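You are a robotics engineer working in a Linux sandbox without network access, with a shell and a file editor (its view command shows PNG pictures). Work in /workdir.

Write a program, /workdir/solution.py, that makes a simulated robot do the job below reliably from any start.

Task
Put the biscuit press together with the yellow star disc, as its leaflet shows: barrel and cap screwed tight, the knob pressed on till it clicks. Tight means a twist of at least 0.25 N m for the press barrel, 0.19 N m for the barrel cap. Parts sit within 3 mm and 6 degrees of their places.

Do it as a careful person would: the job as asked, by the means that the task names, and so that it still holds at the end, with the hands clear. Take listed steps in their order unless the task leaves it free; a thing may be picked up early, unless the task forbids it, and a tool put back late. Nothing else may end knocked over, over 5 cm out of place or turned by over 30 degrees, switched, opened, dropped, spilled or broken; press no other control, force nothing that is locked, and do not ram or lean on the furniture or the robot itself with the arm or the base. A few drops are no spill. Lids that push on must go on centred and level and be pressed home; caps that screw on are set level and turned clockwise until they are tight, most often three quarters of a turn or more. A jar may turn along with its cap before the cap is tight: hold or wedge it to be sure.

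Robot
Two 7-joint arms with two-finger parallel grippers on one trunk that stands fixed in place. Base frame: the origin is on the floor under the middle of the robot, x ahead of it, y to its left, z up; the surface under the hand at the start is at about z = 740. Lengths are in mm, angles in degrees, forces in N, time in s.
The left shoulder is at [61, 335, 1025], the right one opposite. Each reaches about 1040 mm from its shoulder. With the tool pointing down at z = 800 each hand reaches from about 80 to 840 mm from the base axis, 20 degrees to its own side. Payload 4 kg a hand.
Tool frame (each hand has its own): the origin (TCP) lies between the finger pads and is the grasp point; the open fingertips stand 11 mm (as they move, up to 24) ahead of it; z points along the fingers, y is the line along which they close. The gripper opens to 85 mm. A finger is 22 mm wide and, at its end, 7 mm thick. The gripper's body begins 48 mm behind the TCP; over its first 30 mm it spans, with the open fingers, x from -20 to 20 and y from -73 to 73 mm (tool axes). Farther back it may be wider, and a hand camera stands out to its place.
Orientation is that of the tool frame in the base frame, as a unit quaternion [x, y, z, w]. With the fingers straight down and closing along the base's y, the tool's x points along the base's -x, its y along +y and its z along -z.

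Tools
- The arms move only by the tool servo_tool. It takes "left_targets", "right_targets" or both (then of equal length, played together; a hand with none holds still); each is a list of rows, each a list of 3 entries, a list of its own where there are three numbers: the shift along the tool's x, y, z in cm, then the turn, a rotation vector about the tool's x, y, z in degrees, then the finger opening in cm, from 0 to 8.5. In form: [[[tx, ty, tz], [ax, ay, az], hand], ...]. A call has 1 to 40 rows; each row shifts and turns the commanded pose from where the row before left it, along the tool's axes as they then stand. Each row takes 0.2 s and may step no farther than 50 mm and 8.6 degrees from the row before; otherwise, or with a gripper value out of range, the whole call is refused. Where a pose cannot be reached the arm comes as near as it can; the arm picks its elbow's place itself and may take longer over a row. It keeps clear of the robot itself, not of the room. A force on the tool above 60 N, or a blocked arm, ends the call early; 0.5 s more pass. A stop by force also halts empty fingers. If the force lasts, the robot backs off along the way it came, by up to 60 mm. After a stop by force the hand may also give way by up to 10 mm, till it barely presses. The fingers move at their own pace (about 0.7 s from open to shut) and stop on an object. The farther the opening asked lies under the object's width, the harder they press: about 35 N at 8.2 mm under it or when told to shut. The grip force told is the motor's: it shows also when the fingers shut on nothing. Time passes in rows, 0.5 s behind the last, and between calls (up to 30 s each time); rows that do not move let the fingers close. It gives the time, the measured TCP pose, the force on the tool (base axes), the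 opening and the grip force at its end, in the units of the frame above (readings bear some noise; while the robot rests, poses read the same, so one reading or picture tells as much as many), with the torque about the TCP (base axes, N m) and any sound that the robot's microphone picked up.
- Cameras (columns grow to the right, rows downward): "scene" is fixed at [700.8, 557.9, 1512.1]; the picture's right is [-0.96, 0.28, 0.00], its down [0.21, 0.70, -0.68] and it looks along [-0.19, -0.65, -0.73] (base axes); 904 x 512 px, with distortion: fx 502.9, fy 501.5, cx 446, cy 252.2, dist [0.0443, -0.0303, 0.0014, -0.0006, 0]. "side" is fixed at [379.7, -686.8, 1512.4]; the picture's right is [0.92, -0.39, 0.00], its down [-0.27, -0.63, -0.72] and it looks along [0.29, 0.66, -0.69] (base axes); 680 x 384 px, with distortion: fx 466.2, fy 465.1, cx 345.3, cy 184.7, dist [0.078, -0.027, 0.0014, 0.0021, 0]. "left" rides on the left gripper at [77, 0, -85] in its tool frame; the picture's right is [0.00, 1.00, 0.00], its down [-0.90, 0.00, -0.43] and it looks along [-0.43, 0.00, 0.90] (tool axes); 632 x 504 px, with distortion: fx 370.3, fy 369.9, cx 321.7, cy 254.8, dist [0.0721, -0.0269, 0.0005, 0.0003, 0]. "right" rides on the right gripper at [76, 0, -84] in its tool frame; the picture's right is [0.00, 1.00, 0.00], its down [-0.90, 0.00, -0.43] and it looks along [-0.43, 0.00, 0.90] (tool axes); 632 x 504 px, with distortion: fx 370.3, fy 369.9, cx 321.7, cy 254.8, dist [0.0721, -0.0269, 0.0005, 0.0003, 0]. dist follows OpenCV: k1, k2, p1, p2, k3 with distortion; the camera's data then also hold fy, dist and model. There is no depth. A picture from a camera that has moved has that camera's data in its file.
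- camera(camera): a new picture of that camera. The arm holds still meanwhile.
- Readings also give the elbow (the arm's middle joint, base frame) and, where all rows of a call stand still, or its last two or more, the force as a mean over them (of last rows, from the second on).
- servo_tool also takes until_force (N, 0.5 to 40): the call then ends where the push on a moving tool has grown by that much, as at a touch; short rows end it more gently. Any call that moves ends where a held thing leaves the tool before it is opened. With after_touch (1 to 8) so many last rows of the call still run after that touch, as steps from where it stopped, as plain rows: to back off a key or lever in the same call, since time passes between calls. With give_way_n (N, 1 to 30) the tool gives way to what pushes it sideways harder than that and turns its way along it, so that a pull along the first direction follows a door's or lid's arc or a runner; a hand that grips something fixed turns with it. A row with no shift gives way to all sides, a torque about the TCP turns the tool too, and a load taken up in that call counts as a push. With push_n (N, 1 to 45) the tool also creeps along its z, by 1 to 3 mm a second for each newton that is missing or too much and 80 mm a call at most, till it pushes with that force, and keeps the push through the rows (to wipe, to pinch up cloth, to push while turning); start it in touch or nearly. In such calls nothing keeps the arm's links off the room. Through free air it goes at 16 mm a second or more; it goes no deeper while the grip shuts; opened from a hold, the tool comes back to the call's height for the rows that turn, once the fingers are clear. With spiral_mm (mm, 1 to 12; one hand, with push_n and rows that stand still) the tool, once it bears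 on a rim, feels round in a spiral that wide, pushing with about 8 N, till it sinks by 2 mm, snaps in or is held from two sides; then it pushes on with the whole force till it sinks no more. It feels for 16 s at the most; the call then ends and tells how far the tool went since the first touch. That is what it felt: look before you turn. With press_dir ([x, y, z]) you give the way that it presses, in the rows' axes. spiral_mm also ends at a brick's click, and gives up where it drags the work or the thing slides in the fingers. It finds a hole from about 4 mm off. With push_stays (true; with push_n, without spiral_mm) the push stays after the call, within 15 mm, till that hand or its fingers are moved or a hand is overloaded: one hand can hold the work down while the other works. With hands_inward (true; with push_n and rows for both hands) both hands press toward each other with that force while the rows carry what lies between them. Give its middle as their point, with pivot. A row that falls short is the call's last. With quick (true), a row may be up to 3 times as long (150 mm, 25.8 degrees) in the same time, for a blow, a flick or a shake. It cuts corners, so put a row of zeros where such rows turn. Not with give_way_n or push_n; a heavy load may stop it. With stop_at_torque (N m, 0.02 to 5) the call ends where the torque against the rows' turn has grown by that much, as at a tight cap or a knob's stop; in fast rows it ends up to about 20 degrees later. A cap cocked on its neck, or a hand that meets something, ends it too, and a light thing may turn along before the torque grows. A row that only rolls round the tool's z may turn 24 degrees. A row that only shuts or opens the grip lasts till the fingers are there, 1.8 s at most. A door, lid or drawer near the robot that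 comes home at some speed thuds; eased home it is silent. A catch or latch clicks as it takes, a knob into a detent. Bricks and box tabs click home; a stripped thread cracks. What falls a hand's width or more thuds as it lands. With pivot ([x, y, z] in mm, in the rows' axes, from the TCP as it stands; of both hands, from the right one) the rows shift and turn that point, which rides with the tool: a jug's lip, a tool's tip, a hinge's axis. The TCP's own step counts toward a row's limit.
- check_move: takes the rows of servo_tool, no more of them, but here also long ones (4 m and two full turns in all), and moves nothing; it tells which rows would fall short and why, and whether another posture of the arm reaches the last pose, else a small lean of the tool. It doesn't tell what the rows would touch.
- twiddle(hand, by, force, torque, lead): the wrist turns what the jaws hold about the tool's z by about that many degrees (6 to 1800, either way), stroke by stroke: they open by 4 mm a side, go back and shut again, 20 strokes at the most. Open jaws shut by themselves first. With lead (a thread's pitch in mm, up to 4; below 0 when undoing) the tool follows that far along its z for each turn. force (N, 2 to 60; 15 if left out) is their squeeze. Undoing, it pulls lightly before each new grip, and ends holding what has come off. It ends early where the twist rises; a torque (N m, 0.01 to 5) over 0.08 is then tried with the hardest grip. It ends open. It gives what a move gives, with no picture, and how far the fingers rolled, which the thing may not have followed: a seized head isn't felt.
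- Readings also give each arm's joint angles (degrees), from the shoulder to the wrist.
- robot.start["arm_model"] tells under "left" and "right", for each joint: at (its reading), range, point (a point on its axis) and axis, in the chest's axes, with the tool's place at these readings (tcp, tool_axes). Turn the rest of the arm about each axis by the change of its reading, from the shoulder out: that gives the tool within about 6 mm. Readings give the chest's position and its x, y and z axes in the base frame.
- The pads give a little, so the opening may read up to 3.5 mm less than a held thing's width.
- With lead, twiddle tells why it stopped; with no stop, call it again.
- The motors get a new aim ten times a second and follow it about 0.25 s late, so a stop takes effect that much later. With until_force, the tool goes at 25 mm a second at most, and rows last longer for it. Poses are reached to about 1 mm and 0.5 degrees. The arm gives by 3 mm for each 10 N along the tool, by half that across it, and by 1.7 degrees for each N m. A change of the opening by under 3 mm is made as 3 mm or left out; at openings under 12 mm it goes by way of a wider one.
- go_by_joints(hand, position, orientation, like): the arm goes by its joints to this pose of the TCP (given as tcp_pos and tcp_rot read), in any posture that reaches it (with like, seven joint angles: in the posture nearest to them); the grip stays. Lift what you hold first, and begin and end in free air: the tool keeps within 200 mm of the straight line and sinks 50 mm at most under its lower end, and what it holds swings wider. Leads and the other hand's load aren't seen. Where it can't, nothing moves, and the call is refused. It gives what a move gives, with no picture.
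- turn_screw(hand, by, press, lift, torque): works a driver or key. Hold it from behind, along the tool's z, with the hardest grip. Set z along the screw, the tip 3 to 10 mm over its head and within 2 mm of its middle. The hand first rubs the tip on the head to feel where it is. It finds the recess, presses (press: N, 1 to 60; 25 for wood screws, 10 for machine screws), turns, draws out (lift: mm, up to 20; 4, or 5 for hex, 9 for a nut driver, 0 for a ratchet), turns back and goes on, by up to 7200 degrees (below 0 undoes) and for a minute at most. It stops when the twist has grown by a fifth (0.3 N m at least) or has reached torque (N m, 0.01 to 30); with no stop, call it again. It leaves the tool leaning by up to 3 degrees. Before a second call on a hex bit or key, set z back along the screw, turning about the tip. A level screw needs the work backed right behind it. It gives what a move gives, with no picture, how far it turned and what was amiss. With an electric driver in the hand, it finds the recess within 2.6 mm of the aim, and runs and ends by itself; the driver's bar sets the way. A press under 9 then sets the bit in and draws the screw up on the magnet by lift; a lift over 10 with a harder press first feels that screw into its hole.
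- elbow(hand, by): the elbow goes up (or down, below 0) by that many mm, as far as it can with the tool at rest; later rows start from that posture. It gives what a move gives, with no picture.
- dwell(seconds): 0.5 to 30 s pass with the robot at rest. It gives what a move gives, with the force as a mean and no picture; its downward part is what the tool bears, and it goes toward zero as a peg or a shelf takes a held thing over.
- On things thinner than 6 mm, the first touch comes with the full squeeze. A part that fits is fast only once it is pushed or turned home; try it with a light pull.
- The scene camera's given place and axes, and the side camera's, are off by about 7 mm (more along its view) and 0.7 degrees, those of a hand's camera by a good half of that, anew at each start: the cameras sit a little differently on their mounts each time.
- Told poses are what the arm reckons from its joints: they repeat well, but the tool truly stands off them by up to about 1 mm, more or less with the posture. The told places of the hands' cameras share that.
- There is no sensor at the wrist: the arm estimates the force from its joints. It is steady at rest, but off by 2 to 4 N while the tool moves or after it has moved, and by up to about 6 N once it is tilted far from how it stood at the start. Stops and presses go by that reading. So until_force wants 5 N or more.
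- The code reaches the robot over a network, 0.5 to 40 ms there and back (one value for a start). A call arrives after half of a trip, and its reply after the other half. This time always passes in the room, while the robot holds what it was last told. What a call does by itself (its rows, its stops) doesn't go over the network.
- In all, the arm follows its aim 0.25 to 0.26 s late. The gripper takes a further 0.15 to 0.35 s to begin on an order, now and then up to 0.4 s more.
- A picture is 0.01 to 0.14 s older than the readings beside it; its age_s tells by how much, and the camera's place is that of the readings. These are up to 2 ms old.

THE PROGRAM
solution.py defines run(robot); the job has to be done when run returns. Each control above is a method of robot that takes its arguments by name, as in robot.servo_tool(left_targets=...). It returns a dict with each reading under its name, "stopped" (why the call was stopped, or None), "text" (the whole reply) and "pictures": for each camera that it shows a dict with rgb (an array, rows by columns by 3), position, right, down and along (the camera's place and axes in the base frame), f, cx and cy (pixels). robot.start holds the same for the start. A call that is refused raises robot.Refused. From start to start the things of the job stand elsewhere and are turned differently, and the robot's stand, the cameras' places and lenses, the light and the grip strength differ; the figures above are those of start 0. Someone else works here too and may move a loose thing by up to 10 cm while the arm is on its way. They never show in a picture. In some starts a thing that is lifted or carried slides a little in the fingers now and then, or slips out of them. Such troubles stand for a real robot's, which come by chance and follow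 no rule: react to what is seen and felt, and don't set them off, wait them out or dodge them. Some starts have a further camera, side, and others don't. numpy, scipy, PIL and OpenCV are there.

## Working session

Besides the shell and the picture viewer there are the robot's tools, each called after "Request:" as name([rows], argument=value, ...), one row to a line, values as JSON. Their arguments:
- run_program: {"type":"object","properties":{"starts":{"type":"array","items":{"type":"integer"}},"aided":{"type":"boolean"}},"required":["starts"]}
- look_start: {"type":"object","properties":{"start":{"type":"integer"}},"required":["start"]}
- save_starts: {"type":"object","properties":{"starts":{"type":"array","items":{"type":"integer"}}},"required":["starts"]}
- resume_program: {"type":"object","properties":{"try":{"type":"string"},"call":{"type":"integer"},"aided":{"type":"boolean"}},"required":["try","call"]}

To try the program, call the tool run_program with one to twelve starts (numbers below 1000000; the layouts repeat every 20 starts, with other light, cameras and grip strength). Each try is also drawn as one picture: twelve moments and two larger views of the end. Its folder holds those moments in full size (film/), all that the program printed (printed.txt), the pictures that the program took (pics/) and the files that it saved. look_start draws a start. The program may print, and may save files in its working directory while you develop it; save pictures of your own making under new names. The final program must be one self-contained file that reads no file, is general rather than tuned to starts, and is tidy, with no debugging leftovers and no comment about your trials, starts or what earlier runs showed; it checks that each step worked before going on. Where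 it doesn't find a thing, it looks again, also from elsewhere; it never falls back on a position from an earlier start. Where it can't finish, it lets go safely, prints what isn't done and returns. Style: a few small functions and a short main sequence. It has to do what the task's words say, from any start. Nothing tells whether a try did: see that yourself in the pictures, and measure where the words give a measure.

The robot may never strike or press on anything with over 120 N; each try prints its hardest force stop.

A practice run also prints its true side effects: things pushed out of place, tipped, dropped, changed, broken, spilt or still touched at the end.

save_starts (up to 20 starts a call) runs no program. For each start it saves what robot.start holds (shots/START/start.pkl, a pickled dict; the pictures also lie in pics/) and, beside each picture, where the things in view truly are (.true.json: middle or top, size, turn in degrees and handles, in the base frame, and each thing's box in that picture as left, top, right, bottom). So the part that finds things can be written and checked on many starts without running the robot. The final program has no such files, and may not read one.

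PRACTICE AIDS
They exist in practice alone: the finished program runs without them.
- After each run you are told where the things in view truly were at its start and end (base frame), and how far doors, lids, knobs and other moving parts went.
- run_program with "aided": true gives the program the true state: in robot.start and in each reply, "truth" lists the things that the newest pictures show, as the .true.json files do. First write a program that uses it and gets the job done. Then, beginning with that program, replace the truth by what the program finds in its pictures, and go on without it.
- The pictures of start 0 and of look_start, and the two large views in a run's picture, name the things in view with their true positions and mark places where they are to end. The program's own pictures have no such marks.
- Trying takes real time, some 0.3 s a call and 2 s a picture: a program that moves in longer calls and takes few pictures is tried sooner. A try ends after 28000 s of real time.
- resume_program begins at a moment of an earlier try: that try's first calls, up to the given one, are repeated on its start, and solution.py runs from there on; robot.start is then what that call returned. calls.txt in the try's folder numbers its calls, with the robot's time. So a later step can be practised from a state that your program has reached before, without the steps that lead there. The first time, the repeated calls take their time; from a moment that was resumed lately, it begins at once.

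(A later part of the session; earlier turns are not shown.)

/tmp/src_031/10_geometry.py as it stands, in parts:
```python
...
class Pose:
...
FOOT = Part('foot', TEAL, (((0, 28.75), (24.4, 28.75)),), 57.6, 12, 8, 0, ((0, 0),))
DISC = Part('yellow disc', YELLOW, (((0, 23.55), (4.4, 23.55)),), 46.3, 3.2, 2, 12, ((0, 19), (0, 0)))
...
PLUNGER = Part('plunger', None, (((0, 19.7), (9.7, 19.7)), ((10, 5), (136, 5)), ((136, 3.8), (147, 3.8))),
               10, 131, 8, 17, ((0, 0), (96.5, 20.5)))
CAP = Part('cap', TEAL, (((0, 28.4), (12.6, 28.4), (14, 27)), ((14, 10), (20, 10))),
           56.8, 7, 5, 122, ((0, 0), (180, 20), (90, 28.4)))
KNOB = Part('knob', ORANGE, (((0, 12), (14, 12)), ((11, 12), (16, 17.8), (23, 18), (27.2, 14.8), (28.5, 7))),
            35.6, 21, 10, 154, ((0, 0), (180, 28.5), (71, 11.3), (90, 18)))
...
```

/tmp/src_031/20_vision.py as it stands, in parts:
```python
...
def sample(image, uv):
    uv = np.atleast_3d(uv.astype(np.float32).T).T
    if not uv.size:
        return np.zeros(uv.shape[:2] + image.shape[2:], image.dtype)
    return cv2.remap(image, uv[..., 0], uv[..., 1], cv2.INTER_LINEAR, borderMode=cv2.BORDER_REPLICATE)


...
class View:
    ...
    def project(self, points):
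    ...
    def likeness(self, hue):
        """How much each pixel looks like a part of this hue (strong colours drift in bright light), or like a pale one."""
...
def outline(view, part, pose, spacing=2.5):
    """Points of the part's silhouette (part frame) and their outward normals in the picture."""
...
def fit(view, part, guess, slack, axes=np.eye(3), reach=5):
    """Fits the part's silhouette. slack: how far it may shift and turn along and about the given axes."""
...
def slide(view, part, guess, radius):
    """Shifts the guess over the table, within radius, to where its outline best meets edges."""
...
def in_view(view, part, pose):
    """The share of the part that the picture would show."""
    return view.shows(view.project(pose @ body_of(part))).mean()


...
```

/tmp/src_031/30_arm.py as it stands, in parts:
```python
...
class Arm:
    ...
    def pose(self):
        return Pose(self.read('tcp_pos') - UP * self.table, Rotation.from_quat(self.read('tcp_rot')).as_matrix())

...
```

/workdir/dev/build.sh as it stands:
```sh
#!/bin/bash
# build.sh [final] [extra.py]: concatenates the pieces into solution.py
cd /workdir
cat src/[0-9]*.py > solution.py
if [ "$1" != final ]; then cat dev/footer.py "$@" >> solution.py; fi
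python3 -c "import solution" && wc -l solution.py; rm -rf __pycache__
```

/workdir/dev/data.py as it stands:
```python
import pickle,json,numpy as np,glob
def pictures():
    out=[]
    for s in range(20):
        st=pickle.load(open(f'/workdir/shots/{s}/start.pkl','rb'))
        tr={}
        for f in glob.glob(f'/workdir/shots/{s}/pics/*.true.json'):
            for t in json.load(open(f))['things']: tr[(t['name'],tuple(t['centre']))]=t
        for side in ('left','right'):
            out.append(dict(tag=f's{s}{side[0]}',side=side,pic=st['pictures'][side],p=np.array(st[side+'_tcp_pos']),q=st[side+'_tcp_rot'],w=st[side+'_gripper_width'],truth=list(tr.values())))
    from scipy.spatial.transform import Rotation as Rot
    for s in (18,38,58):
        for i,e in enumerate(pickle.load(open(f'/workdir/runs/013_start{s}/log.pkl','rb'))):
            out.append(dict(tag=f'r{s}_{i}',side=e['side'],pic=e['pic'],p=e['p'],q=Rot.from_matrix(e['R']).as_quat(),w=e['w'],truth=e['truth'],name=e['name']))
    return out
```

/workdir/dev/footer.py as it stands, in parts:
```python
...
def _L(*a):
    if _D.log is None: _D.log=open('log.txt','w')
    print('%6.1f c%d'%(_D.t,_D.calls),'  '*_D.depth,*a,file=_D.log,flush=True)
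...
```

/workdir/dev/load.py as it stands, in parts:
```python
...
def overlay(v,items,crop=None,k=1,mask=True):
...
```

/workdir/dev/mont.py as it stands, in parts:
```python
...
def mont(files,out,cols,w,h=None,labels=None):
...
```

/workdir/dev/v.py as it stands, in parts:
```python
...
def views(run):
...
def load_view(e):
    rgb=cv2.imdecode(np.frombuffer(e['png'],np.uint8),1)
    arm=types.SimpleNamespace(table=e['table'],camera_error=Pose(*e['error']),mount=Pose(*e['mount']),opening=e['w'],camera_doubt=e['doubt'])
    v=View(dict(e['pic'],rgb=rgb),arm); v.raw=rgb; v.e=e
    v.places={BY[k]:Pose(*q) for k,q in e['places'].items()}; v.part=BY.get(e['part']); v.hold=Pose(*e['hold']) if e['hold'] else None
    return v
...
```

```bash
cd /workdir; cat > dev/exp.py <<'E'
import random as _rnd
_done=set(); _DROP=(FOOT,DISC,PLUNGER,CAP,KNOB)
_send=Arm.send
def _dropping(self,rows,**stops):
    if self.part in _DROP and self.part not in _done and len(rows)>=7 and not stops:
        _done.add(self.part); r=_rnd.Random(int(self.pose.p[0]*100)); k=r.randrange(2,len(rows))
        z=[[0,0,0],[0,0,0],8.5]
        rows=rows[:k]+[[q[0],q[1],8.5] for q in rows[k:k+3]]+[z]
        self.reply=self.robot.servo_tool(**{self.side+'_targets':rows[-40:]})
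        print('dropped',self.part.name,self.pose.p.round()); _L('DROPPED',self.part.name)
        return _send(self,[[[0,0,0],[0,0,0],self.asked/10]]) or _send(self,[[[0,0,0],[0,0,0],self.asked/10]])
    return _send(self,rows,**stops)
Arm.send=_dropping
E
dev/build.sh dev/exp.py
```

```text
1454 solution.py
```

Request:
run_program(starts=[130,131,132,133,134], aided=true)

```text
start 130: the program ran to its end; ended at 1017 s after 627 calls; force stops 0; side effects: none; picture: runs/036_start130/film.png
truly, at the start (base frame, mm): biscuit press foot middle [622.0, -110.0, 752.0], turned -165.0 degrees; yellow star disc middle [657.0, -386.0, 761.0], turned 101.0 degrees; press plunger middle [754.0, -38.0, 813.0], turned -16.0 degrees; press barrel middle [583.0, -243.0, 763.0], turned -18.0 degrees; barrel cap middle [611.0, 68.0, 750.0], turned -96.0 degrees; plunger knob middle [699.0, -167.0, 754.0], turned -148.0 degrees; pressing block middle [580.0, 235.0, 752.0], turned 90.0 degrees; pressing block middle [670.0, 235.0, 752.0], turned 90.0 degrees; strainer plate middle [590.0, 340.0, 748.0], turned 90.0 degrees; pink flower disc middle [580.0, -401.0, 761.0], turned 101.0 degrees; disc rest middle [657.0, -386.0, 749.0], turned -169.0 degrees; pressing plate middle [710.0, 340.0, 753.0], turned 90.0 degrees; thrust collar middle [755.0, 235.0, 744.0], turned 90.0 degrees; green clover disc middle [733.0, -371.0, 761.0], turned 101.0 degrees
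truly, at the end (base frame, mm): biscuit press foot middle [450.0, 8.0, 752.0], turned -154.0 degrees; yellow star disc middle [449.0, 7.0, 754.0], turned -64.0 degrees; press plunger middle [450.0, 8.0, 830.0], turned -107.0 degrees; press barrel middle [450.0, 8.0, 814.0], turned -3.0 degrees; barrel cap middle [450.0, 8.0, 872.0], turned -131.0 degrees; plunger knob middle [450.0, 8.0, 909.0], turned -171.0 degrees; pink flower disc middle [580.0, -401.0, 761.0], turned 101.0 degrees; strainer plate middle [590.0, 340.0, 748.0], turned 90.0 degrees; disc rest middle [657.0, -386.0, 749.0], turned -169.0 degrees; pressing block middle [580.0, 235.0, 752.0], turned 90.0 degrees; green clover disc middle [733.0, -372.0, 761.0], turned 101.0 degrees; pressing plate middle [710.0, 340.0, 753.0], turned 90.0 degrees; pressing block middle [670.0, 235.0, 752.0], turned 90.0 degrees
dropped foot [554. -64.  50.]
Trouble: the foot slipped out of the fingers.
dropped yellow disc [ 591. -222.  101.]
Trouble: the yellow disc slipped out of the fingers.
Trouble: the yellow disc is not between the fingers.
dropped plunger [683. -30. 233.]
Trouble: the plunger slipped out of the fingers.
Trouble: the plunger is not between the fingers.
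Trouble: the plunger does not go in.
dropped cap [509.  42. 212.]
Trouble: the cap slipped out of the fingers.
Trouble: the cap is not seen where it was.
dropped knob [603. -97. 150.]
Trouble: the knob slipped out of the fingers.
The press is put together.
t=1017 calls=627 views=88 cpu=113

start 131: the program ran to its end; ended at 452 s after 250 calls; force stops 0; side effects: none; picture: runs/036_start131/film.png
truly, at the start (base frame, mm): biscuit press foot middle [642.0, -32.0, 752.0], turned -14.0 degrees; yellow star disc middle [522.0, -308.0, 761.0], turned 66.0 degrees; press plunger middle [723.0, 11.0, 813.0], turned 103.0 degrees; press barrel middle [440.0, -138.0, 763.0], turned -31.0 degrees; barrel cap middle [644.0, 69.0, 750.0], turned -82.0 degrees; plunger knob middle [700.0, -237.0, 754.0], turned 106.0 degrees; pressing block middle [530.0, 285.0, 752.0], turned 90.0 degrees; pink flower disc middle [450.0, -277.0, 761.0], turned 66.0 degrees; pressing block middle [620.0, 285.0, 752.0], turned 90.0 degrees; disc rest middle [522.0, -308.0, 749.0], turned 156.0 degrees; green clover disc middle [593.0, -339.0, 761.0], turned 66.0 degrees; strainer plate middle [540.0, 390.0, 748.0], turned 90.0 degrees; thrust collar middle [705.0, 285.0, 744.0], turned 90.0 degrees; pressing plate middle [660.0, 390.0, 753.0], turned 90.0 degrees
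truly, at the end (base frame, mm): biscuit press foot middle [493.0, -3.0, 752.0], turned -28.0 degrees; yellow star disc middle [493.0, -2.0, 754.0], turned 135.0 degrees; press plunger middle [762.0, 65.0, 754.0], turned 120.0 degrees; press barrel middle [493.0, -3.0, 814.0], turned 125.0 degrees; barrel cap middle [644.0, 69.0, 750.0], turned -82.0 degrees; plunger knob middle [700.0, -237.0, 754.0], turned 106.0 degrees; strainer plate middle [540.0, 390.0, 748.0], turned 90.0 degrees; green clover disc middle [593.0, -339.0, 761.0], turned 66.0 degrees; pink flower disc middle [450.0, -277.0, 761.0], turned 66.0 degrees; disc rest middle [522.0, -308.0, 749.0], turned 156.0 degrees; pressing block middle [530.0, 285.0, 752.0], turned 90.0 degrees; pressing plate middle [660.0, 390.0, 753.0], turned 90.0 degrees; pressing block middle [620.0, 285.0, 752.0], turned 90.0 degrees; thrust collar middle [705.0, 285.0, 744.0], turned 90.0 degrees
truly, parts that move: brown carton back top flap turns from 90 (shut) to 0 (open) degrees: 0 at the start, 0 to 0 on the way, 0 at the end
dropped yellow disc [448.  -4. 124.]
Trouble: the yellow disc slipped out of the fingers.
Trouble: the yellow disc is no longer where it was.
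dropped plunger [626.  25. 266.]
Trouble: the plunger slipped out of the fingers.
Trouble: there is no way to take the plunger.
Trouble: there is no way to take the plunger.
Trouble: there is no way to take the plunger.
Trouble: there is no way to take the plunger.
Trouble: there is no way to take the plunger.
Trouble: there is no way to take the plunger.
Trouble: there is no way to take the plunger.
Trouble: there is no way to take the plunger.
Trouble: there is no way to take the plunger.
Not done: plunger, cap, knob.
t=452 calls=250 views=43 cpu=61

start 132: the program ran to its end; ended at 1236 s after 714 calls; force stops 0; side effects: none; picture: runs/036_start132/film.png
truly, at the start (base frame, mm): biscuit press foot middle [505.0, -210.0, 752.0], turned -88.0 degrees; yellow star disc middle [625.0, -125.0, 761.0], turned 90.0 degrees; press plunger middle [580.0, 195.0, 813.0], turned -123.0 degrees; press barrel middle [700.0, 245.0, 763.0], turned 168.0 degrees; barrel cap middle [702.0, 72.0, 750.0], turned 155.0 degrees; plunger knob middle [558.0, 93.0, 754.0], turned -96.0 degrees; pink flower disc middle [547.0, -125.0, 761.0], turned 90.0 degrees; disc rest middle [625.0, -125.0, 749.0], turned -180.0 degrees; green clover disc middle [703.0, -125.0, 761.0], turned 90.0 degrees; pressing block middle [530.0, 485.0, 752.0], turned 90.0 degrees; pressing block middle [620.0, 485.0, 752.0], turned 90.0 degrees; biscuit press leaflet middle [872.0, -194.0, 873.0], turned -86.0 degrees; carton leaflet middle [886.0, 280.0, 873.0], turned 90.0 degrees
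truly, at the end (base frame, mm): biscuit press foot middle [408.0, 45.0, 752.0], turned -101.0 degrees; yellow star disc middle [408.0, 45.0, 754.0], turned -12.0 degrees; press plunger middle [408.0, 45.0, 830.0], turned 66.0 degrees; press barrel middle [408.0, 45.0, 814.0], turned 88.0 degrees; barrel cap middle [408.0, 45.0, 872.0], turned 130.0 degrees; plunger knob middle [408.0, 45.0, 909.0], turned 21.0 degrees; pressing block middle [530.0, 485.0, 752.0], turned 90.0 degrees; strainer plate middle [540.0, 590.0, 748.0], turned 90.0 degrees; pressing block middle [620.0, 485.0, 752.0], turned 90.0 degrees; pressing plate middle [660.0, 590.0, 753.0], turned 90.0 degrees
truly, parts that move: brown carton front top flap turns from 90 (shut) to 0 (open) degrees: 0 at the start, 0 to 0 on the way, 0 at the end; brown carton back top flap turns from 90 (shut) to 0 (open) degrees: 0 at the start, 0 to 0 on the way, 0 at the end; brown carton left top flap turns from 90 (shut) to 0 (open) degrees: 0 at the start, 0 to 0 on the way, 0 at the end
dropped foot [411.  12. 100.]
Trouble: the foot slipped out of the fingers.
dropped yellow disc [460.   5.  75.]
Trouble: the yellow disc slipped out of the fingers.
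Trouble: the fingers did not close on the yellow disc.
Trouble: the barrel does not meet the thread, so its other end goes down.
Trouble: the foot is not seen where it was.
dropped plunger [454.  96. 303.]
Trouble: the plunger slipped out of the fingers.
Trouble: the foot is not seen where it was.
dropped cap [547.  40. 172.]
Trouble: the cap slipped out of the fingers.
Trouble: the foot is no longer where it was.
Trouble: the foot is not seen where it was.
dropped knob [483.  22. 199.]
Trouble: the knob slipped out of the fingers.
Trouble: the knob does not lie as it did.
Trouble: the knob does not lie as it did.
Trouble: the knob does not lie as it did.
Trouble: the knob does not lie as it did.
The press is put together.
t=1236 calls=714 views=116 cpu=161

start 133: the program ran to its end; ended at 735 s after 471 calls; force stops 0; side effects: none; picture: runs/036_start133/film.png
truly, at the start (base frame, mm): biscuit press foot middle [547.0, -154.0, 752.0], turned -142.0 degrees; yellow star disc middle [531.0, -261.0, 761.0], turned 102.0 degrees; press plunger middle [628.0, 115.0, 813.0], turned -107.0 degrees; press barrel middle [625.0, 218.0, 763.0], turned -23.0 degrees; barrel cap middle [377.0, -114.0, 750.0], turned -88.0 degrees; plunger knob middle [692.0, -45.0, 754.0], turned -115.0 degrees; pink flower disc middle [455.0, -277.0, 761.0], turned 102.0 degrees; disc rest middle [531.0, -261.0, 749.0], turned -168.0 degrees; green clover disc middle [607.0, -245.0, 761.0], turned 102.0 degrees; biscuit press leaflet middle [874.0, -263.0, 873.0], turned -91.0 degrees; pressing block middle [530.0, 385.0, 752.0], turned 90.0 degrees
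truly, at the end (base frame, mm): biscuit press foot middle [547.0, -154.0, 752.0], turned -142.0 degrees; yellow star disc middle [531.0, -261.0, 761.0], turned 102.0 degrees; press plunger middle [628.0, 115.0, 813.0], turned -107.0 degrees; press barrel middle [625.0, 218.0, 763.0], turned -23.0 degrees; barrel cap middle [377.0, -114.0, 750.0], turned -88.0 degrees; plunger knob middle [692.0, -45.0, 754.0], turned -115.0 degrees; strainer plate middle [540.0, 490.0, 748.0], turned 90.0 degrees; pressing block middle [530.0, 385.0, 752.0], turned 90.0 degrees; pressing block middle [620.0, 385.0, 752.0], turned 90.0 degrees; pink flower disc middle [455.0, -277.0, 761.0], turned 102.0 degrees; pressing plate middle [660.0, 490.0, 753.0], turned 90.0 degrees; disc rest middle [531.0, -261.0, 749.0], turned -168.0 degrees; green clover disc middle [607.0, -245.0, 761.0], turned 102.0 degrees
Trouble: the yellow disc is nowhere to be seen.
Trouble: the yellow disc is nowhere to be seen.
Trouble: the yellow disc is nowhere to be seen.
Trouble: the yellow disc is nowhere to be seen.
Trouble: the yellow disc is nowhere to be seen.
Trouble: the yellow disc is nowhere to be seen.
Trouble: the yellow disc is nowhere to be seen.
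Trouble: the yellow disc is nowhere to be seen.
Trouble: the yellow disc is nowhere to be seen.
Trouble: the foot is nowhere to be seen.
Not done: yellow disc, barrel, plunger, cap, knob.
t=736 calls=471 views=122 cpu=79

start 134: the program ran to its end; ended at 977 s after 569 calls; force stops 0; side effects: none; picture: runs/036_start134/film.png
truly, at the start (base frame, mm): biscuit press foot middle [672.0, 91.0, 752.0], turned -158.0 degrees; yellow star disc middle [620.0, -234.0, 761.0], turned 96.0 degrees; press plunger middle [572.0, 49.0, 813.0], turned 110.0 degrees; press barrel middle [353.0, 21.0, 763.0], turned -169.0 degrees; barrel cap middle [686.0, -122.0, 750.0], turned -62.0 degrees; plunger knob middle [468.0, 126.0, 754.0], turned 40.0 degrees; pink flower disc middle [543.0, -241.0, 761.0], turned 96.0 degrees; disc rest middle [620.0, -234.0, 749.0], turned -174.0 degrees; green clover disc middle [698.0, -226.0, 761.0], turned 96.0 degrees; pressing block middle [530.0, 385.0, 752.0], turned 90.0 degrees; biscuit press leaflet middle [859.0, -271.0, 873.0], turned -94.0 degrees; pressing block middle [620.0, 385.0, 752.0], turned 90.0 degrees
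truly, at the end (base frame, mm): biscuit press foot middle [476.0, -18.0, 752.0], turned -79.0 degrees; yellow star disc middle [477.0, -18.0, 754.0], turned 168.0 degrees; press plunger middle [476.0, -18.0, 830.0], turned -119.0 degrees; press barrel middle [476.0, -18.0, 814.0], turned -30.0 degrees; barrel cap middle [476.0, -18.0, 872.0], turned -57.0 degrees; plunger knob middle [476.0, -18.0, 909.0], turned 3.0 degrees; strainer plate middle [540.0, 490.0, 748.0], turned 90.0 degrees; pressing block middle [530.0, 385.0, 752.0], turned 90.0 degrees; pressing block middle [620.0, 385.0, 752.0], turned 90.0 degrees; pressing plate middle [660.0, 490.0, 753.0], turned 90.0 degrees; pink flower disc middle [543.0, -241.0, 761.0], turned 96.0 degrees; thrust collar middle [705.0, 385.0, 744.0], turned 90.0 degrees; disc rest middle [620.0, -234.0, 749.0], turned -174.0 degrees
Trouble: the foot slipped out of the fingers.
dropped foot [614.  53. 200.]
Trouble: the foot slipped out of the fingers.
dropped yellow disc [483. -88.  74.]
Trouble: the yellow disc slipped out of the fingers.
Trouble: the barrel does not meet the thread, so its other end goes down.
Trouble: the barrel slipped out of the fingers.
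dropped plunger [545.  25. 273.]
Trouble: the plunger slipped out of the fingers.
Trouble: the plunger does not lie as it did.
dropped cap [532. -56. 211.]
Trouble: the cap slipped out of the fingers.
dropped knob [408. -19. 223.]
Trouble: the knob slipped out of the fingers.
The press is put together.
t=977 calls=569 views=89 cpu=103
```

```bash
cd /workdir/dev; export OMP_NUM_THREADS=1 OPENBLAS_NUM_THREADS=1; python3 - <<'E'
from v import *
E=pickle.load(open('/workdir/runs/036_start133/views.pkl','rb'))
ims=[]
for e in E[:14]:
    v=load_view(e); pose=Pose([531,-261,19.])
    if in_view(v,DISC,pose)<0.9: continue
    near=slide(v,DISC,pose,15)[1]; s=fit(v,DISC,near,[10,10,7.8,0,0,0])
    pts,n=outline(v,DISC,s.pose); w=v.project(s.pose@pts)-2.5*n
    rgb=np.median(sample(v.rgb,w)[0],0)
    print(e['n'],e['side'],'score %.2f'%s.score,'like %.2f'%np.median(sample(v.likeness(DISC.hue),w)),rgb,np.median(sample(v.raw,w)[0],0),cv2.cvtColor(np.float32([[rgb]]),cv2.COLOR_RGB2HSV)[0,0])
    ims.append(overlay(v,[(DISC,s.pose)],crop=90,k=1,mask=False))
mont.mont(ims[:6],'/workdir/dev/m1.png',6,230,230,list(range(6)))
E
```

```text
1 right score 0.68 like 0.07 [233.94 246.01 206.15] [255.  246.  187.5] [ 78.18   0.16 246.01]
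2 right score 0.98 like 0.15 [233.03 230.54 196.45] [255. 231. 177.] [ 55.92   0.16 233.03]
4 left score 0.89 like 0.10 [237.04 239.75 211.3 ] [255. 239. 196.] [ 65.72   0.12 239.75]
6 right score 0.83 like 0.16 [231.47 226.18 190.97] [253. 226. 173.] [ 52.16   0.17 231.47]
8 right score 0.99 like 0.08 [233.91 242.36 206.85] [255. 244. 188.] [ 74.27   0.15 242.36]
10 left score 0.73 like 0.10 [226.4  224.63 201.95] [243.  224.  187.5] [ 55.65   0.11 226.4 ]
11 right score 0.79 like 0.14 [231.12 227.17 194.98] [254.  227.  175.5] [ 53.44   0.16 231.12]
13 left score 0.79 like 0.10 [221.45 219.28 195.93] [238. 219. 182.] [ 54.89   0.12 221.45]
```

View /workdir/dev/m1.png

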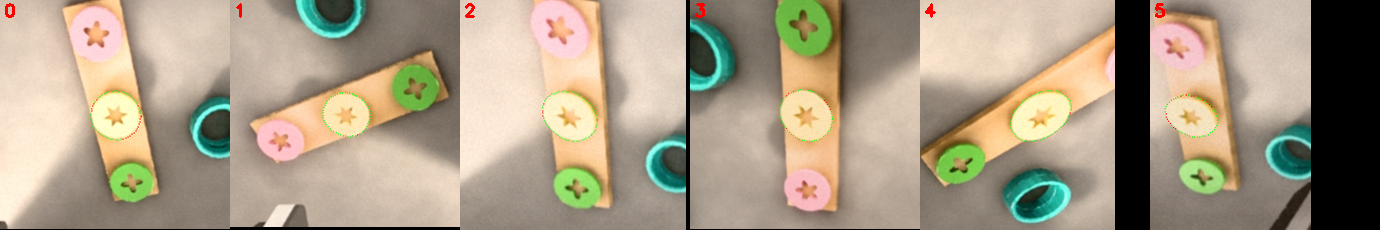

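Request:
save_starts(starts=[133,201,202,203,204,205,206,207,208,209,210,211,212,213,214,215,216,217,218,219])

```text
shots/133: start.pkl, pics/000_scene.true.json, pics/000_right.true.json, pics/000_left.true.json, pics/000_side.true.json
shots/201: start.pkl, pics/000_scene.true.json, pics/000_right.true.json, pics/000_left.true.json, pics/000_side.true.json
shots/202: start.pkl, pics/000_scene.true.json, pics/000_right.true.json, pics/000_left.true.json, pics/000_side.true.json
shots/203: start.pkl, pics/000_scene.true.json, pics/000_right.true.json, pics/000_left.true.json, pics/000_side.true.json
shots/204: start.pkl, pics/000_scene.true.json, pics/000_right.true.json, pics/000_left.true.json, pics/000_side.true.json
shots/205: start.pkl, pics/000_scene.true.json, pics/000_right.true.json, pics/000_left.true.json, pics/000_side.true.json
shots/206: start.pkl, pics/000_scene.true.json, pics/000_right.true.json, pics/000_left.true.json, pics/000_side.true.json
shots/207: start.pkl, pics/000_scene.true.json, pics/000_right.true.json, pics/000_left.true.json, pics/000_side.true.json
shots/208: start.pkl, pics/000_scene.true.json, pics/000_right.true.json, pics/000_left.true.json, pics/000_side.true.json
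shots/209: start.pkl, pics/000_scene.true.json, pics/000_right.true.json, pics/000_left.true.json, pics/000_side.true.json
shots/210: start.pkl, pics/000_scene.true.json, pics/000_right.true.json, pics/000_left.true.json, pics/000_side.true.json
shots/211: start.pkl, pics/000_scene.true.json, pics/000_right.true.json, pics/000_left.true.json, pics/000_side.true.json
shots/212: start.pkl, pics/000_scene.true.json, pics/000_right.true.json, pics/000_left.true.json, pics/000_side.true.json
shots/213: start.pkl, pics/000_scene.true.json, pics/000_right.true.json, pics/000_left.true.json, pics/000_side.true.json
shots/214: start.pkl, pics/000_scene.true.json, pics/000_right.true.json, pics/000_left.true.json, pics/000_side.true.json
shots/215: start.pkl, pics/000_scene.true.json, pics/000_right.true.json, pics/000_left.true.json, pics/000_side.true.json
shots/216: start.pkl, pics/000_scene.true.json, pics/000_right.true.json, pics/000_left.true.json, pics/000_side.true.json
shots/217: start.pkl, pics/000_scene.true.json, pics/000_right.true.json, pics/000_left.true.json, pics/000_side.true.json
shots/218: start.pkl, pics/000_scene.true.json, pics/000_right.true.json, pics/000_left.true.json, pics/000_side.true.json
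shots/219: start.pkl, pics/000_scene.true.json, pics/000_right.true.json, pics/000_left.true.json, pics/000_side.true.json
```

```bash
cd /workdir; ls shots | tr '\n' ' '; cat dev/t3.py; df -h . | tail -1
```

```text
0 1 10 11 12 13 133 14 15 16 17 18 19 2 201 202 203 204 205 206 207 208 209 210 211 212 213 214 215 216 217 218 219 3 4 5 6 7 8 9 from load import *
from data import pictures
import time,pickle,mont
P=pictures()[:40]
rows=[]; bad=[]
t0=time.time()
for e in P:
    v=view_of(e)
    for part in PARTS:
        t=truth_of(e['truth'],part)
        c=np.array(t['centre'])-UP*740
        R=spin(UP*t['yaw'])@spin(Y*t['tilt']); tp=Pose(c-R[:,2]*height_of(part)/2,R)
        vis=v.shows(v.project(tp@outline(v,part,tp)[0])).mean() if len(outline(v,part,tp)[0]) else 0
        ss=search(v,part,False)
        hit=[s for s in ss if np.linalg.norm((middle_of(part,s.pose)-c)[:2])<15]; miss=[s for s in ss if s not in hit]
        hs=max([s.score for s in hit],default=0); ms=max([s.score for s in miss],default=0)
        rows.append((e['tag'],part.name,vis,hs,ms))
        if vis>0.7 and hs<0.6: bad.append((f"{e['tag']} {part.name} low {hs:.2f}",overlay(v,[(part,hit[0].pose if hit else tp)],25,3)))
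        if ms>0.55: bad.append((f"{e['tag']} {part.name} FALSE {ms:.2f}",overlay(v,[(part,miss[0].pose)],25,3)))
print(time.time()-t0)
for part in PARTS:
    r=[x for x in rows if x[1]==part.name]
    print(part.name,'true',np.sort([x[3] for x in r if x[2]>0.7]),'\n   false',np.sort([x[4] for x in r])[-8:])
if bad: mont.mont([b[1] for b in bad[:48]],'/workdir/dev/m1.png',8,240,240,[b[0] for b in bad])
/dev/vda        252G  5.6G   76G   7% /
```

Request:
save_starts(starts=[220,221,222,223,224,225,226,227,228,229,230,231,232,233,234,235,236,237,238,239])

```text
shots/220: start.pkl, pics/000_scene.true.json, pics/000_right.true.json, pics/000_left.true.json, pics/000_side.true.json
shots/221: start.pkl, pics/000_scene.true.json, pics/000_right.true.json, pics/000_left.true.json, pics/000_side.true.json
shots/222: start.pkl, pics/000_scene.true.json, pics/000_right.true.json, pics/000_left.true.json, pics/000_side.true.json
shots/223: start.pkl, pics/000_scene.true.json, pics/000_right.true.json, pics/000_left.true.json, pics/000_side.true.json
shots/224: start.pkl, pics/000_scene.true.json, pics/000_right.true.json, pics/000_left.true.json, pics/000_side.true.json
shots/225: start.pkl, pics/000_scene.true.json, pics/000_right.true.json, pics/000_left.true.json, pics/000_side.true.json
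shots/226: start.pkl, pics/000_scene.true.json, pics/000_right.true.json, pics/000_left.true.json, pics/000_side.true.json
shots/227: start.pkl, pics/000_scene.true.json, pics/000_right.true.json, pics/000_left.true.json, pics/000_side.true.json
shots/228: start.pkl, pics/000_scene.true.json, pics/000_right.true.json, pics/000_left.true.json, pics/000_side.true.json
shots/229: start.pkl, pics/000_scene.true.json, pics/000_right.true.json, pics/000_left.true.json, pics/000_side.true.json
shots/230: start.pkl, pics/000_scene.true.json, pics/000_right.true.json, pics/000_left.true.json, pics/000_side.true.json
shots/231: start.pkl, pics/000_scene.true.json, pics/000_right.true.json, pics/000_left.true.json, pics/000_side.true.json
shots/232: start.pkl, pics/000_scene.true.json, pics/000_right.true.json, pics/000_left.true.json, pics/000_side.true.json
shots/233: start.pkl, pics/000_scene.true.json, pics/000_right.true.json, pics/000_left.true.json, pics/000_side.true.json
shots/234: start.pkl, pics/000_scene.true.json, pics/000_right.true.json, pics/000_left.true.json, pics/000_side.true.json
shots/235: start.pkl, pics/000_scene.true.json, pics/000_right.true.json, pics/000_left.true.json, pics/000_side.true.json
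shots/236: start.pkl, pics/000_scene.true.json, pics/000_right.true.json, pics/000_left.true.json, pics/000_side.true.json
shots/237: start.pkl, pics/000_scene.true.json, pics/000_right.true.json, pics/000_left.true.json, pics/000_side.true.json
shots/238: start.pkl, pics/000_scene.true.json, pics/000_right.true.json, pics/000_left.true.json, pics/000_side.true.json
shots/239: start.pkl, pics/000_scene.true.json, pics/000_right.true.json, pics/000_left.true.json, pics/000_side.true.json
```

Request:
save_starts(starts=[240,241,242,243,244,245,246,247,248,249,250,251,252,253,254,255,256,257,258,259])

```text
shots/240: start.pkl, pics/000_scene.true.json, pics/000_right.true.json, pics/000_left.true.json, pics/000_side.true.json
shots/241: start.pkl, pics/000_scene.true.json, pics/000_right.true.json, pics/000_left.true.json, pics/000_side.true.json
shots/242: start.pkl, pics/000_scene.true.json, pics/000_right.true.json, pics/000_left.true.json, pics/000_side.true.json
shots/243: start.pkl, pics/000_scene.true.json, pics/000_right.true.json, pics/000_left.true.json, pics/000_side.true.json
shots/244: start.pkl, pics/000_scene.true.json, pics/000_right.true.json, pics/000_left.true.json, pics/000_side.true.json
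shots/245: start.pkl, pics/000_scene.true.json, pics/000_right.true.json, pics/000_left.true.json, pics/000_side.true.json
shots/246: start.pkl, pics/000_scene.true.json, pics/000_right.true.json, pics/000_left.true.json, pics/000_side.true.json
shots/247: start.pkl, pics/000_scene.true.json, pics/000_right.true.json, pics/000_left.true.json, pics/000_side.true.json
shots/248: start.pkl, pics/000_scene.true.json, pics/000_right.true.json, pics/000_left.true.json, pics/000_side.true.json
shots/249: start.pkl, pics/000_scene.true.json, pics/000_right.true.json, pics/000_left.true.json, pics/000_side.true.json
shots/250: start.pkl, pics/000_scene.true.json, pics/000_right.true.json, pics/000_left.true.json, pics/000_side.true.json
shots/251: start.pkl, pics/000_scene.true.json, pics/000_right.true.json, pics/000_left.true.json, pics/000_side.true.json
shots/252: start.pkl, pics/000_scene.true.json, pics/000_right.true.json, pics/000_left.true.json, pics/000_side.true.json
shots/253: start.pkl, pics/000_scene.true.json, pics/000_right.true.json, pics/000_left.true.json, pics/000_side.true.json
shots/254: start.pkl, pics/000_scene.true.json, pics/000_right.true.json, pics/000_left.true.json, pics/000_side.true.json
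shots/255: start.pkl, pics/000_scene.true.json, pics/000_right.true.json, pics/000_left.true.json, pics/000_side.true.json
shots/256: start.pkl, pics/000_scene.true.json, pics/000_right.true.json, pics/000_left.true.json, pics/000_side.true.json
shots/257: start.pkl, pics/000_scene.true.json, pics/000_right.true.json, pics/000_left.true.json, pics/000_side.true.json
shots/258: start.pkl, pics/000_scene.true.json, pics/000_right.true.json, pics/000_left.true.json, pics/000_side.true.json
shots/259: start.pkl, pics/000_scene.true.json, pics/000_right.true.json, pics/000_left.true.json, pics/000_side.true.json
```

Request:
save_starts(starts=[260,261,262,263,264,265,266,267,268,269,270,271,272,273,274,275,276,277,278,279])

```text
shots/260: start.pkl, pics/000_scene.true.json, pics/000_right.true.json, pics/000_left.true.json, pics/000_side.true.json
shots/261: start.pkl, pics/000_scene.true.json, pics/000_right.true.json, pics/000_left.true.json, pics/000_side.true.json
shots/262: start.pkl, pics/000_scene.true.json, pics/000_right.true.json, pics/000_left.true.json, pics/000_side.true.json
shots/263: start.pkl, pics/000_scene.true.json, pics/000_right.true.json, pics/000_left.true.json, pics/000_side.true.json
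shots/264: start.pkl, pics/000_scene.true.json, pics/000_right.true.json, pics/000_left.true.json, pics/000_side.true.json
shots/265: start.pkl, pics/000_scene.true.json, pics/000_right.true.json, pics/000_left.true.json, pics/000_side.true.json
shots/266: start.pkl, pics/000_scene.true.json, pics/000_right.true.json, pics/000_left.true.json, pics/000_side.true.json
shots/267: start.pkl, pics/000_scene.true.json, pics/000_right.true.json, pics/000_left.true.json, pics/000_side.true.json
shots/268: start.pkl, pics/000_scene.true.json, pics/000_right.true.json, pics/000_left.true.json, pics/000_side.true.json
shots/269: start.pkl, pics/000_scene.true.json, pics/000_right.true.json, pics/000_left.true.json, pics/000_side.true.json
shots/270: start.pkl, pics/000_scene.true.json, pics/000_right.true.json, pics/000_left.true.json, pics/000_side.true.json
shots/271: start.pkl, pics/000_scene.true.json, pics/000_right.true.json, pics/000_left.true.json, pics/000_side.true.json
shots/272: start.pkl, pics/000_scene.true.json, pics/000_right.true.json, pics/000_left.true.json, pics/000_side.true.json
shots/273: start.pkl, pics/000_scene.true.json, pics/000_right.true.json, pics/000_left.true.json, pics/000_side.true.json
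shots/274: start.pkl, pics/000_scene.true.json, pics/000_right.true.json, pics/000_left.true.json, pics/000_side.true.json
shots/275: start.pkl, pics/000_scene.true.json, pics/000_right.true.json, pics/000_left.true.json, pics/000_side.true.json
shots/276: start.pkl, pics/000_scene.true.json, pics/000_right.true.json, pics/000_left.true.json, pics/000_side.true.json
shots/277: start.pkl, pics/000_scene.true.json, pics/000_right.true.json, pics/000_left.true.json, pics/000_side.true.json
shots/278: start.pkl, pics/000_scene.true.json, pics/000_right.true.json, pics/000_left.true.json, pics/000_side.true.json
shots/279: start.pkl, pics/000_scene.true.json, pics/000_right.true.json, pics/000_left.true.json, pics/000_side.true.json
```

Request:
save_starts(starts=[280,281,282,283,284,285,286,287,288,289,290,291,292,293,294,295,296,297,298,299])

```text
shots/280: start.pkl, pics/000_scene.true.json, pics/000_right.true.json, pics/000_left.true.json, pics/000_side.true.json
shots/281: start.pkl, pics/000_scene.true.json, pics/000_right.true.json, pics/000_left.true.json, pics/000_side.true.json
shots/282: start.pkl, pics/000_scene.true.json, pics/000_right.true.json, pics/000_left.true.json, pics/000_side.true.json
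shots/283: start.pkl, pics/000_scene.true.json, pics/000_right.true.json, pics/000_left.true.json, pics/000_side.true.json
shots/284: start.pkl, pics/000_scene.true.json, pics/000_right.true.json, pics/000_left.true.json, pics/000_side.true.json
shots/285: start.pkl, pics/000_scene.true.json, pics/000_right.true.json, pics/000_left.true.json, pics/000_side.true.json
shots/286: start.pkl, pics/000_scene.true.json, pics/000_right.true.json, pics/000_left.true.json, pics/000_side.true.json
shots/287: start.pkl, pics/000_scene.true.json, pics/000_right.true.json, pics/000_left.true.json, pics/000_side.true.json
shots/288: start.pkl, pics/000_scene.true.json, pics/000_right.true.json, pics/000_left.true.json, pics/000_side.true.json
shots/289: start.pkl, pics/000_scene.true.json, pics/000_right.true.json, pics/000_left.true.json, pics/000_side.true.json
shots/290: start.pkl, pics/000_scene.true.json, pics/000_right.true.json, pics/000_left.true.json, pics/000_side.true.json
shots/291: start.pkl, pics/000_scene.true.json, pics/000_right.true.json, pics/000_left.true.json, pics/000_side.true.json
shots/292: start.pkl, pics/000_scene.true.json, pics/000_right.true.json, pics/000_left.true.json, pics/000_side.true.json
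shots/293: start.pkl, pics/000_scene.true.json, pics/000_right.true.json, pics/000_left.true.json, pics/000_side.true.json
shots/294: start.pkl, pics/000_scene.true.json, pics/000_right.true.json, pics/000_left.true.json, pics/000_side.true.json
shots/295: start.pkl, pics/000_scene.true.json, pics/000_right.true.json, pics/000_left.true.json, pics/000_side.true.json
shots/296: start.pkl, pics/000_scene.true.json, pics/000_right.true.json, pics/000_left.true.json, pics/000_side.true.json
shots/297: start.pkl, pics/000_scene.true.json, pics/000_right.true.json, pics/000_left.true.json, pics/000_side.true.json
shots/298: start.pkl, pics/000_scene.true.json, pics/000_right.true.json, pics/000_left.true.json, pics/000_side.true.json
shots/299: start.pkl, pics/000_scene.true.json, pics/000_right.true.json, pics/000_left.true.json, pics/000_side.true.json
```

Request:
save_starts(starts=[300,301,302,303,304,305,306,307,308,309,310,311,312,313,314,315,316,317,318,319])

```text
shots/300: start.pkl, pics/000_scene.true.json, pics/000_right.true.json, pics/000_left.true.json, pics/000_side.true.json
shots/301: start.pkl, pics/000_scene.true.json, pics/000_right.true.json, pics/000_left.true.json, pics/000_side.true.json
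shots/302: start.pkl, pics/000_scene.true.json, pics/000_right.true.json, pics/000_left.true.json, pics/000_side.true.json
shots/303: start.pkl, pics/000_scene.true.json, pics/000_right.true.json, pics/000_left.true.json, pics/000_side.true.json
shots/304: start.pkl, pics/000_scene.true.json, pics/000_right.true.json, pics/000_left.true.json, pics/000_side.true.json
shots/305: start.pkl, pics/000_scene.true.json, pics/000_right.true.json, pics/000_left.true.json, pics/000_side.true.json
shots/306: start.pkl, pics/000_scene.true.json, pics/000_right.true.json, pics/000_left.true.json, pics/000_side.true.json
shots/307: start.pkl, pics/000_scene.true.json, pics/000_right.true.json, pics/000_left.true.json, pics/000_side.true.json
shots/308: start.pkl, pics/000_scene.true.json, pics/000_right.true.json, pics/000_left.true.json, pics/000_side.true.json
shots/309: start.pkl, pics/000_scene.true.json, pics/000_right.true.json, pics/000_left.true.json, pics/000_side.true.json
shots/310: start.pkl, pics/000_scene.true.json, pics/000_right.true.json, pics/000_left.true.json, pics/000_side.true.json
shots/311: start.pkl, pics/000_scene.true.json, pics/000_right.true.json, pics/000_left.true.json, pics/000_side.true.json
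shots/312: start.pkl, pics/000_scene.true.json, pics/000_right.true.json, pics/000_left.true.json, pics/000_side.true.json
shots/313: start.pkl, pics/000_scene.true.json, pics/000_right.true.json, pics/000_left.true.json, pics/000_side.true.json
shots/314: start.pkl, pics/000_scene.true.json, pics/000_right.true.json, pics/000_left.true.json, pics/000_side.true.json
shots/315: start.pkl, pics/000_scene.true.json, pics/000_right.true.json, pics/000_left.true.json, pics/000_side.true.json
shots/316: start.pkl, pics/000_scene.true.json, pics/000_right.true.json, pics/000_left.true.json, pics/000_side.true.json
shots/317: start.pkl, pics/000_scene.true.json, pics/000_right.true.json, pics/000_left.true.json, pics/000_side.true.json
shots/318: start.pkl, pics/000_scene.true.json, pics/000_right.true.json, pics/000_left.true.json, pics/000_side.true.json
shots/319: start.pkl, pics/000_scene.true.json, pics/000_right.true.json, pics/000_left.true.json, pics/000_side.true.json
```

```bash
cd /workdir; cat dev/data.py dev/mont.py
```

```text
import pickle,json,numpy as np,glob
def pictures():
    out=[]
    for s in range(20):
        st=pickle.load(open(f'/workdir/shots/{s}/start.pkl','rb'))
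        tr={}
        for f in glob.glob(f'/workdir/shots/{s}/pics/*.true.json'):
            for t in json.load(open(f))['things']: tr[(t['name'],tuple(t['centre']))]=t
        for side in ('left','right'):
            out.append(dict(tag=f's{s}{side[0]}',side=side,pic=st['pictures'][side],p=np.array(st[side+'_tcp_pos']),q=st[side+'_tcp_rot'],w=st[side+'_gripper_width'],truth=list(tr.values())))
    from scipy.spatial.transform import Rotation as Rot
    for s in (18,38,58):
        for i,e in enumerate(pickle.load(open(f'/workdir/runs/013_start{s}/log.pkl','rb'))):
            out.append(dict(tag=f'r{s}_{i}',side=e['side'],pic=e['pic'],p=e['p'],q=Rot.from_matrix(e['R']).as_quat(),w=e['w'],truth=e['truth'],name=e['name']))
    return out
import sys,cv2,numpy as np
def mont(files,out,cols,w,h=None,labels=None):
    ims=[]
    for i,f in enumerate(files):
        im=cv2.imread(f) if isinstance(f,str) else f
        if im is None: im=np.zeros((100,100,3),np.uint8)
        hh=h or int(w*0.75)
        s=min(w/im.shape[1],hh/im.shape[0])
        im=cv2.resize(im,None,fx=s,fy=s,interpolation=cv2.INTER_AREA if s<1 else cv2.INTER_CUBIC)
        c=np.zeros((hh,w,3),np.uint8); c[:min(hh,im.shape[0]),:min(w,im.shape[1])]=im[:hh,:w]
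        if labels: cv2.putText(c,str(labels[i]),(4,16),0,0.55,(0,0,255),2)
        ims.append(c)
    while len(ims)%cols: ims.append(np.zeros_like(ims[0]))
    cv2.imwrite(out,np.vstack([np.hstack(ims[i:i+cols]) for i in range(0,len(ims),cols)]))
if __name__=='__main__':
    import os
    mont(sys.argv[4:],sys.argv[1],int(sys.argv[2]),int(sys.argv[3]),labels=[os.path.basename(f) for f in sys.argv[4:]])
```

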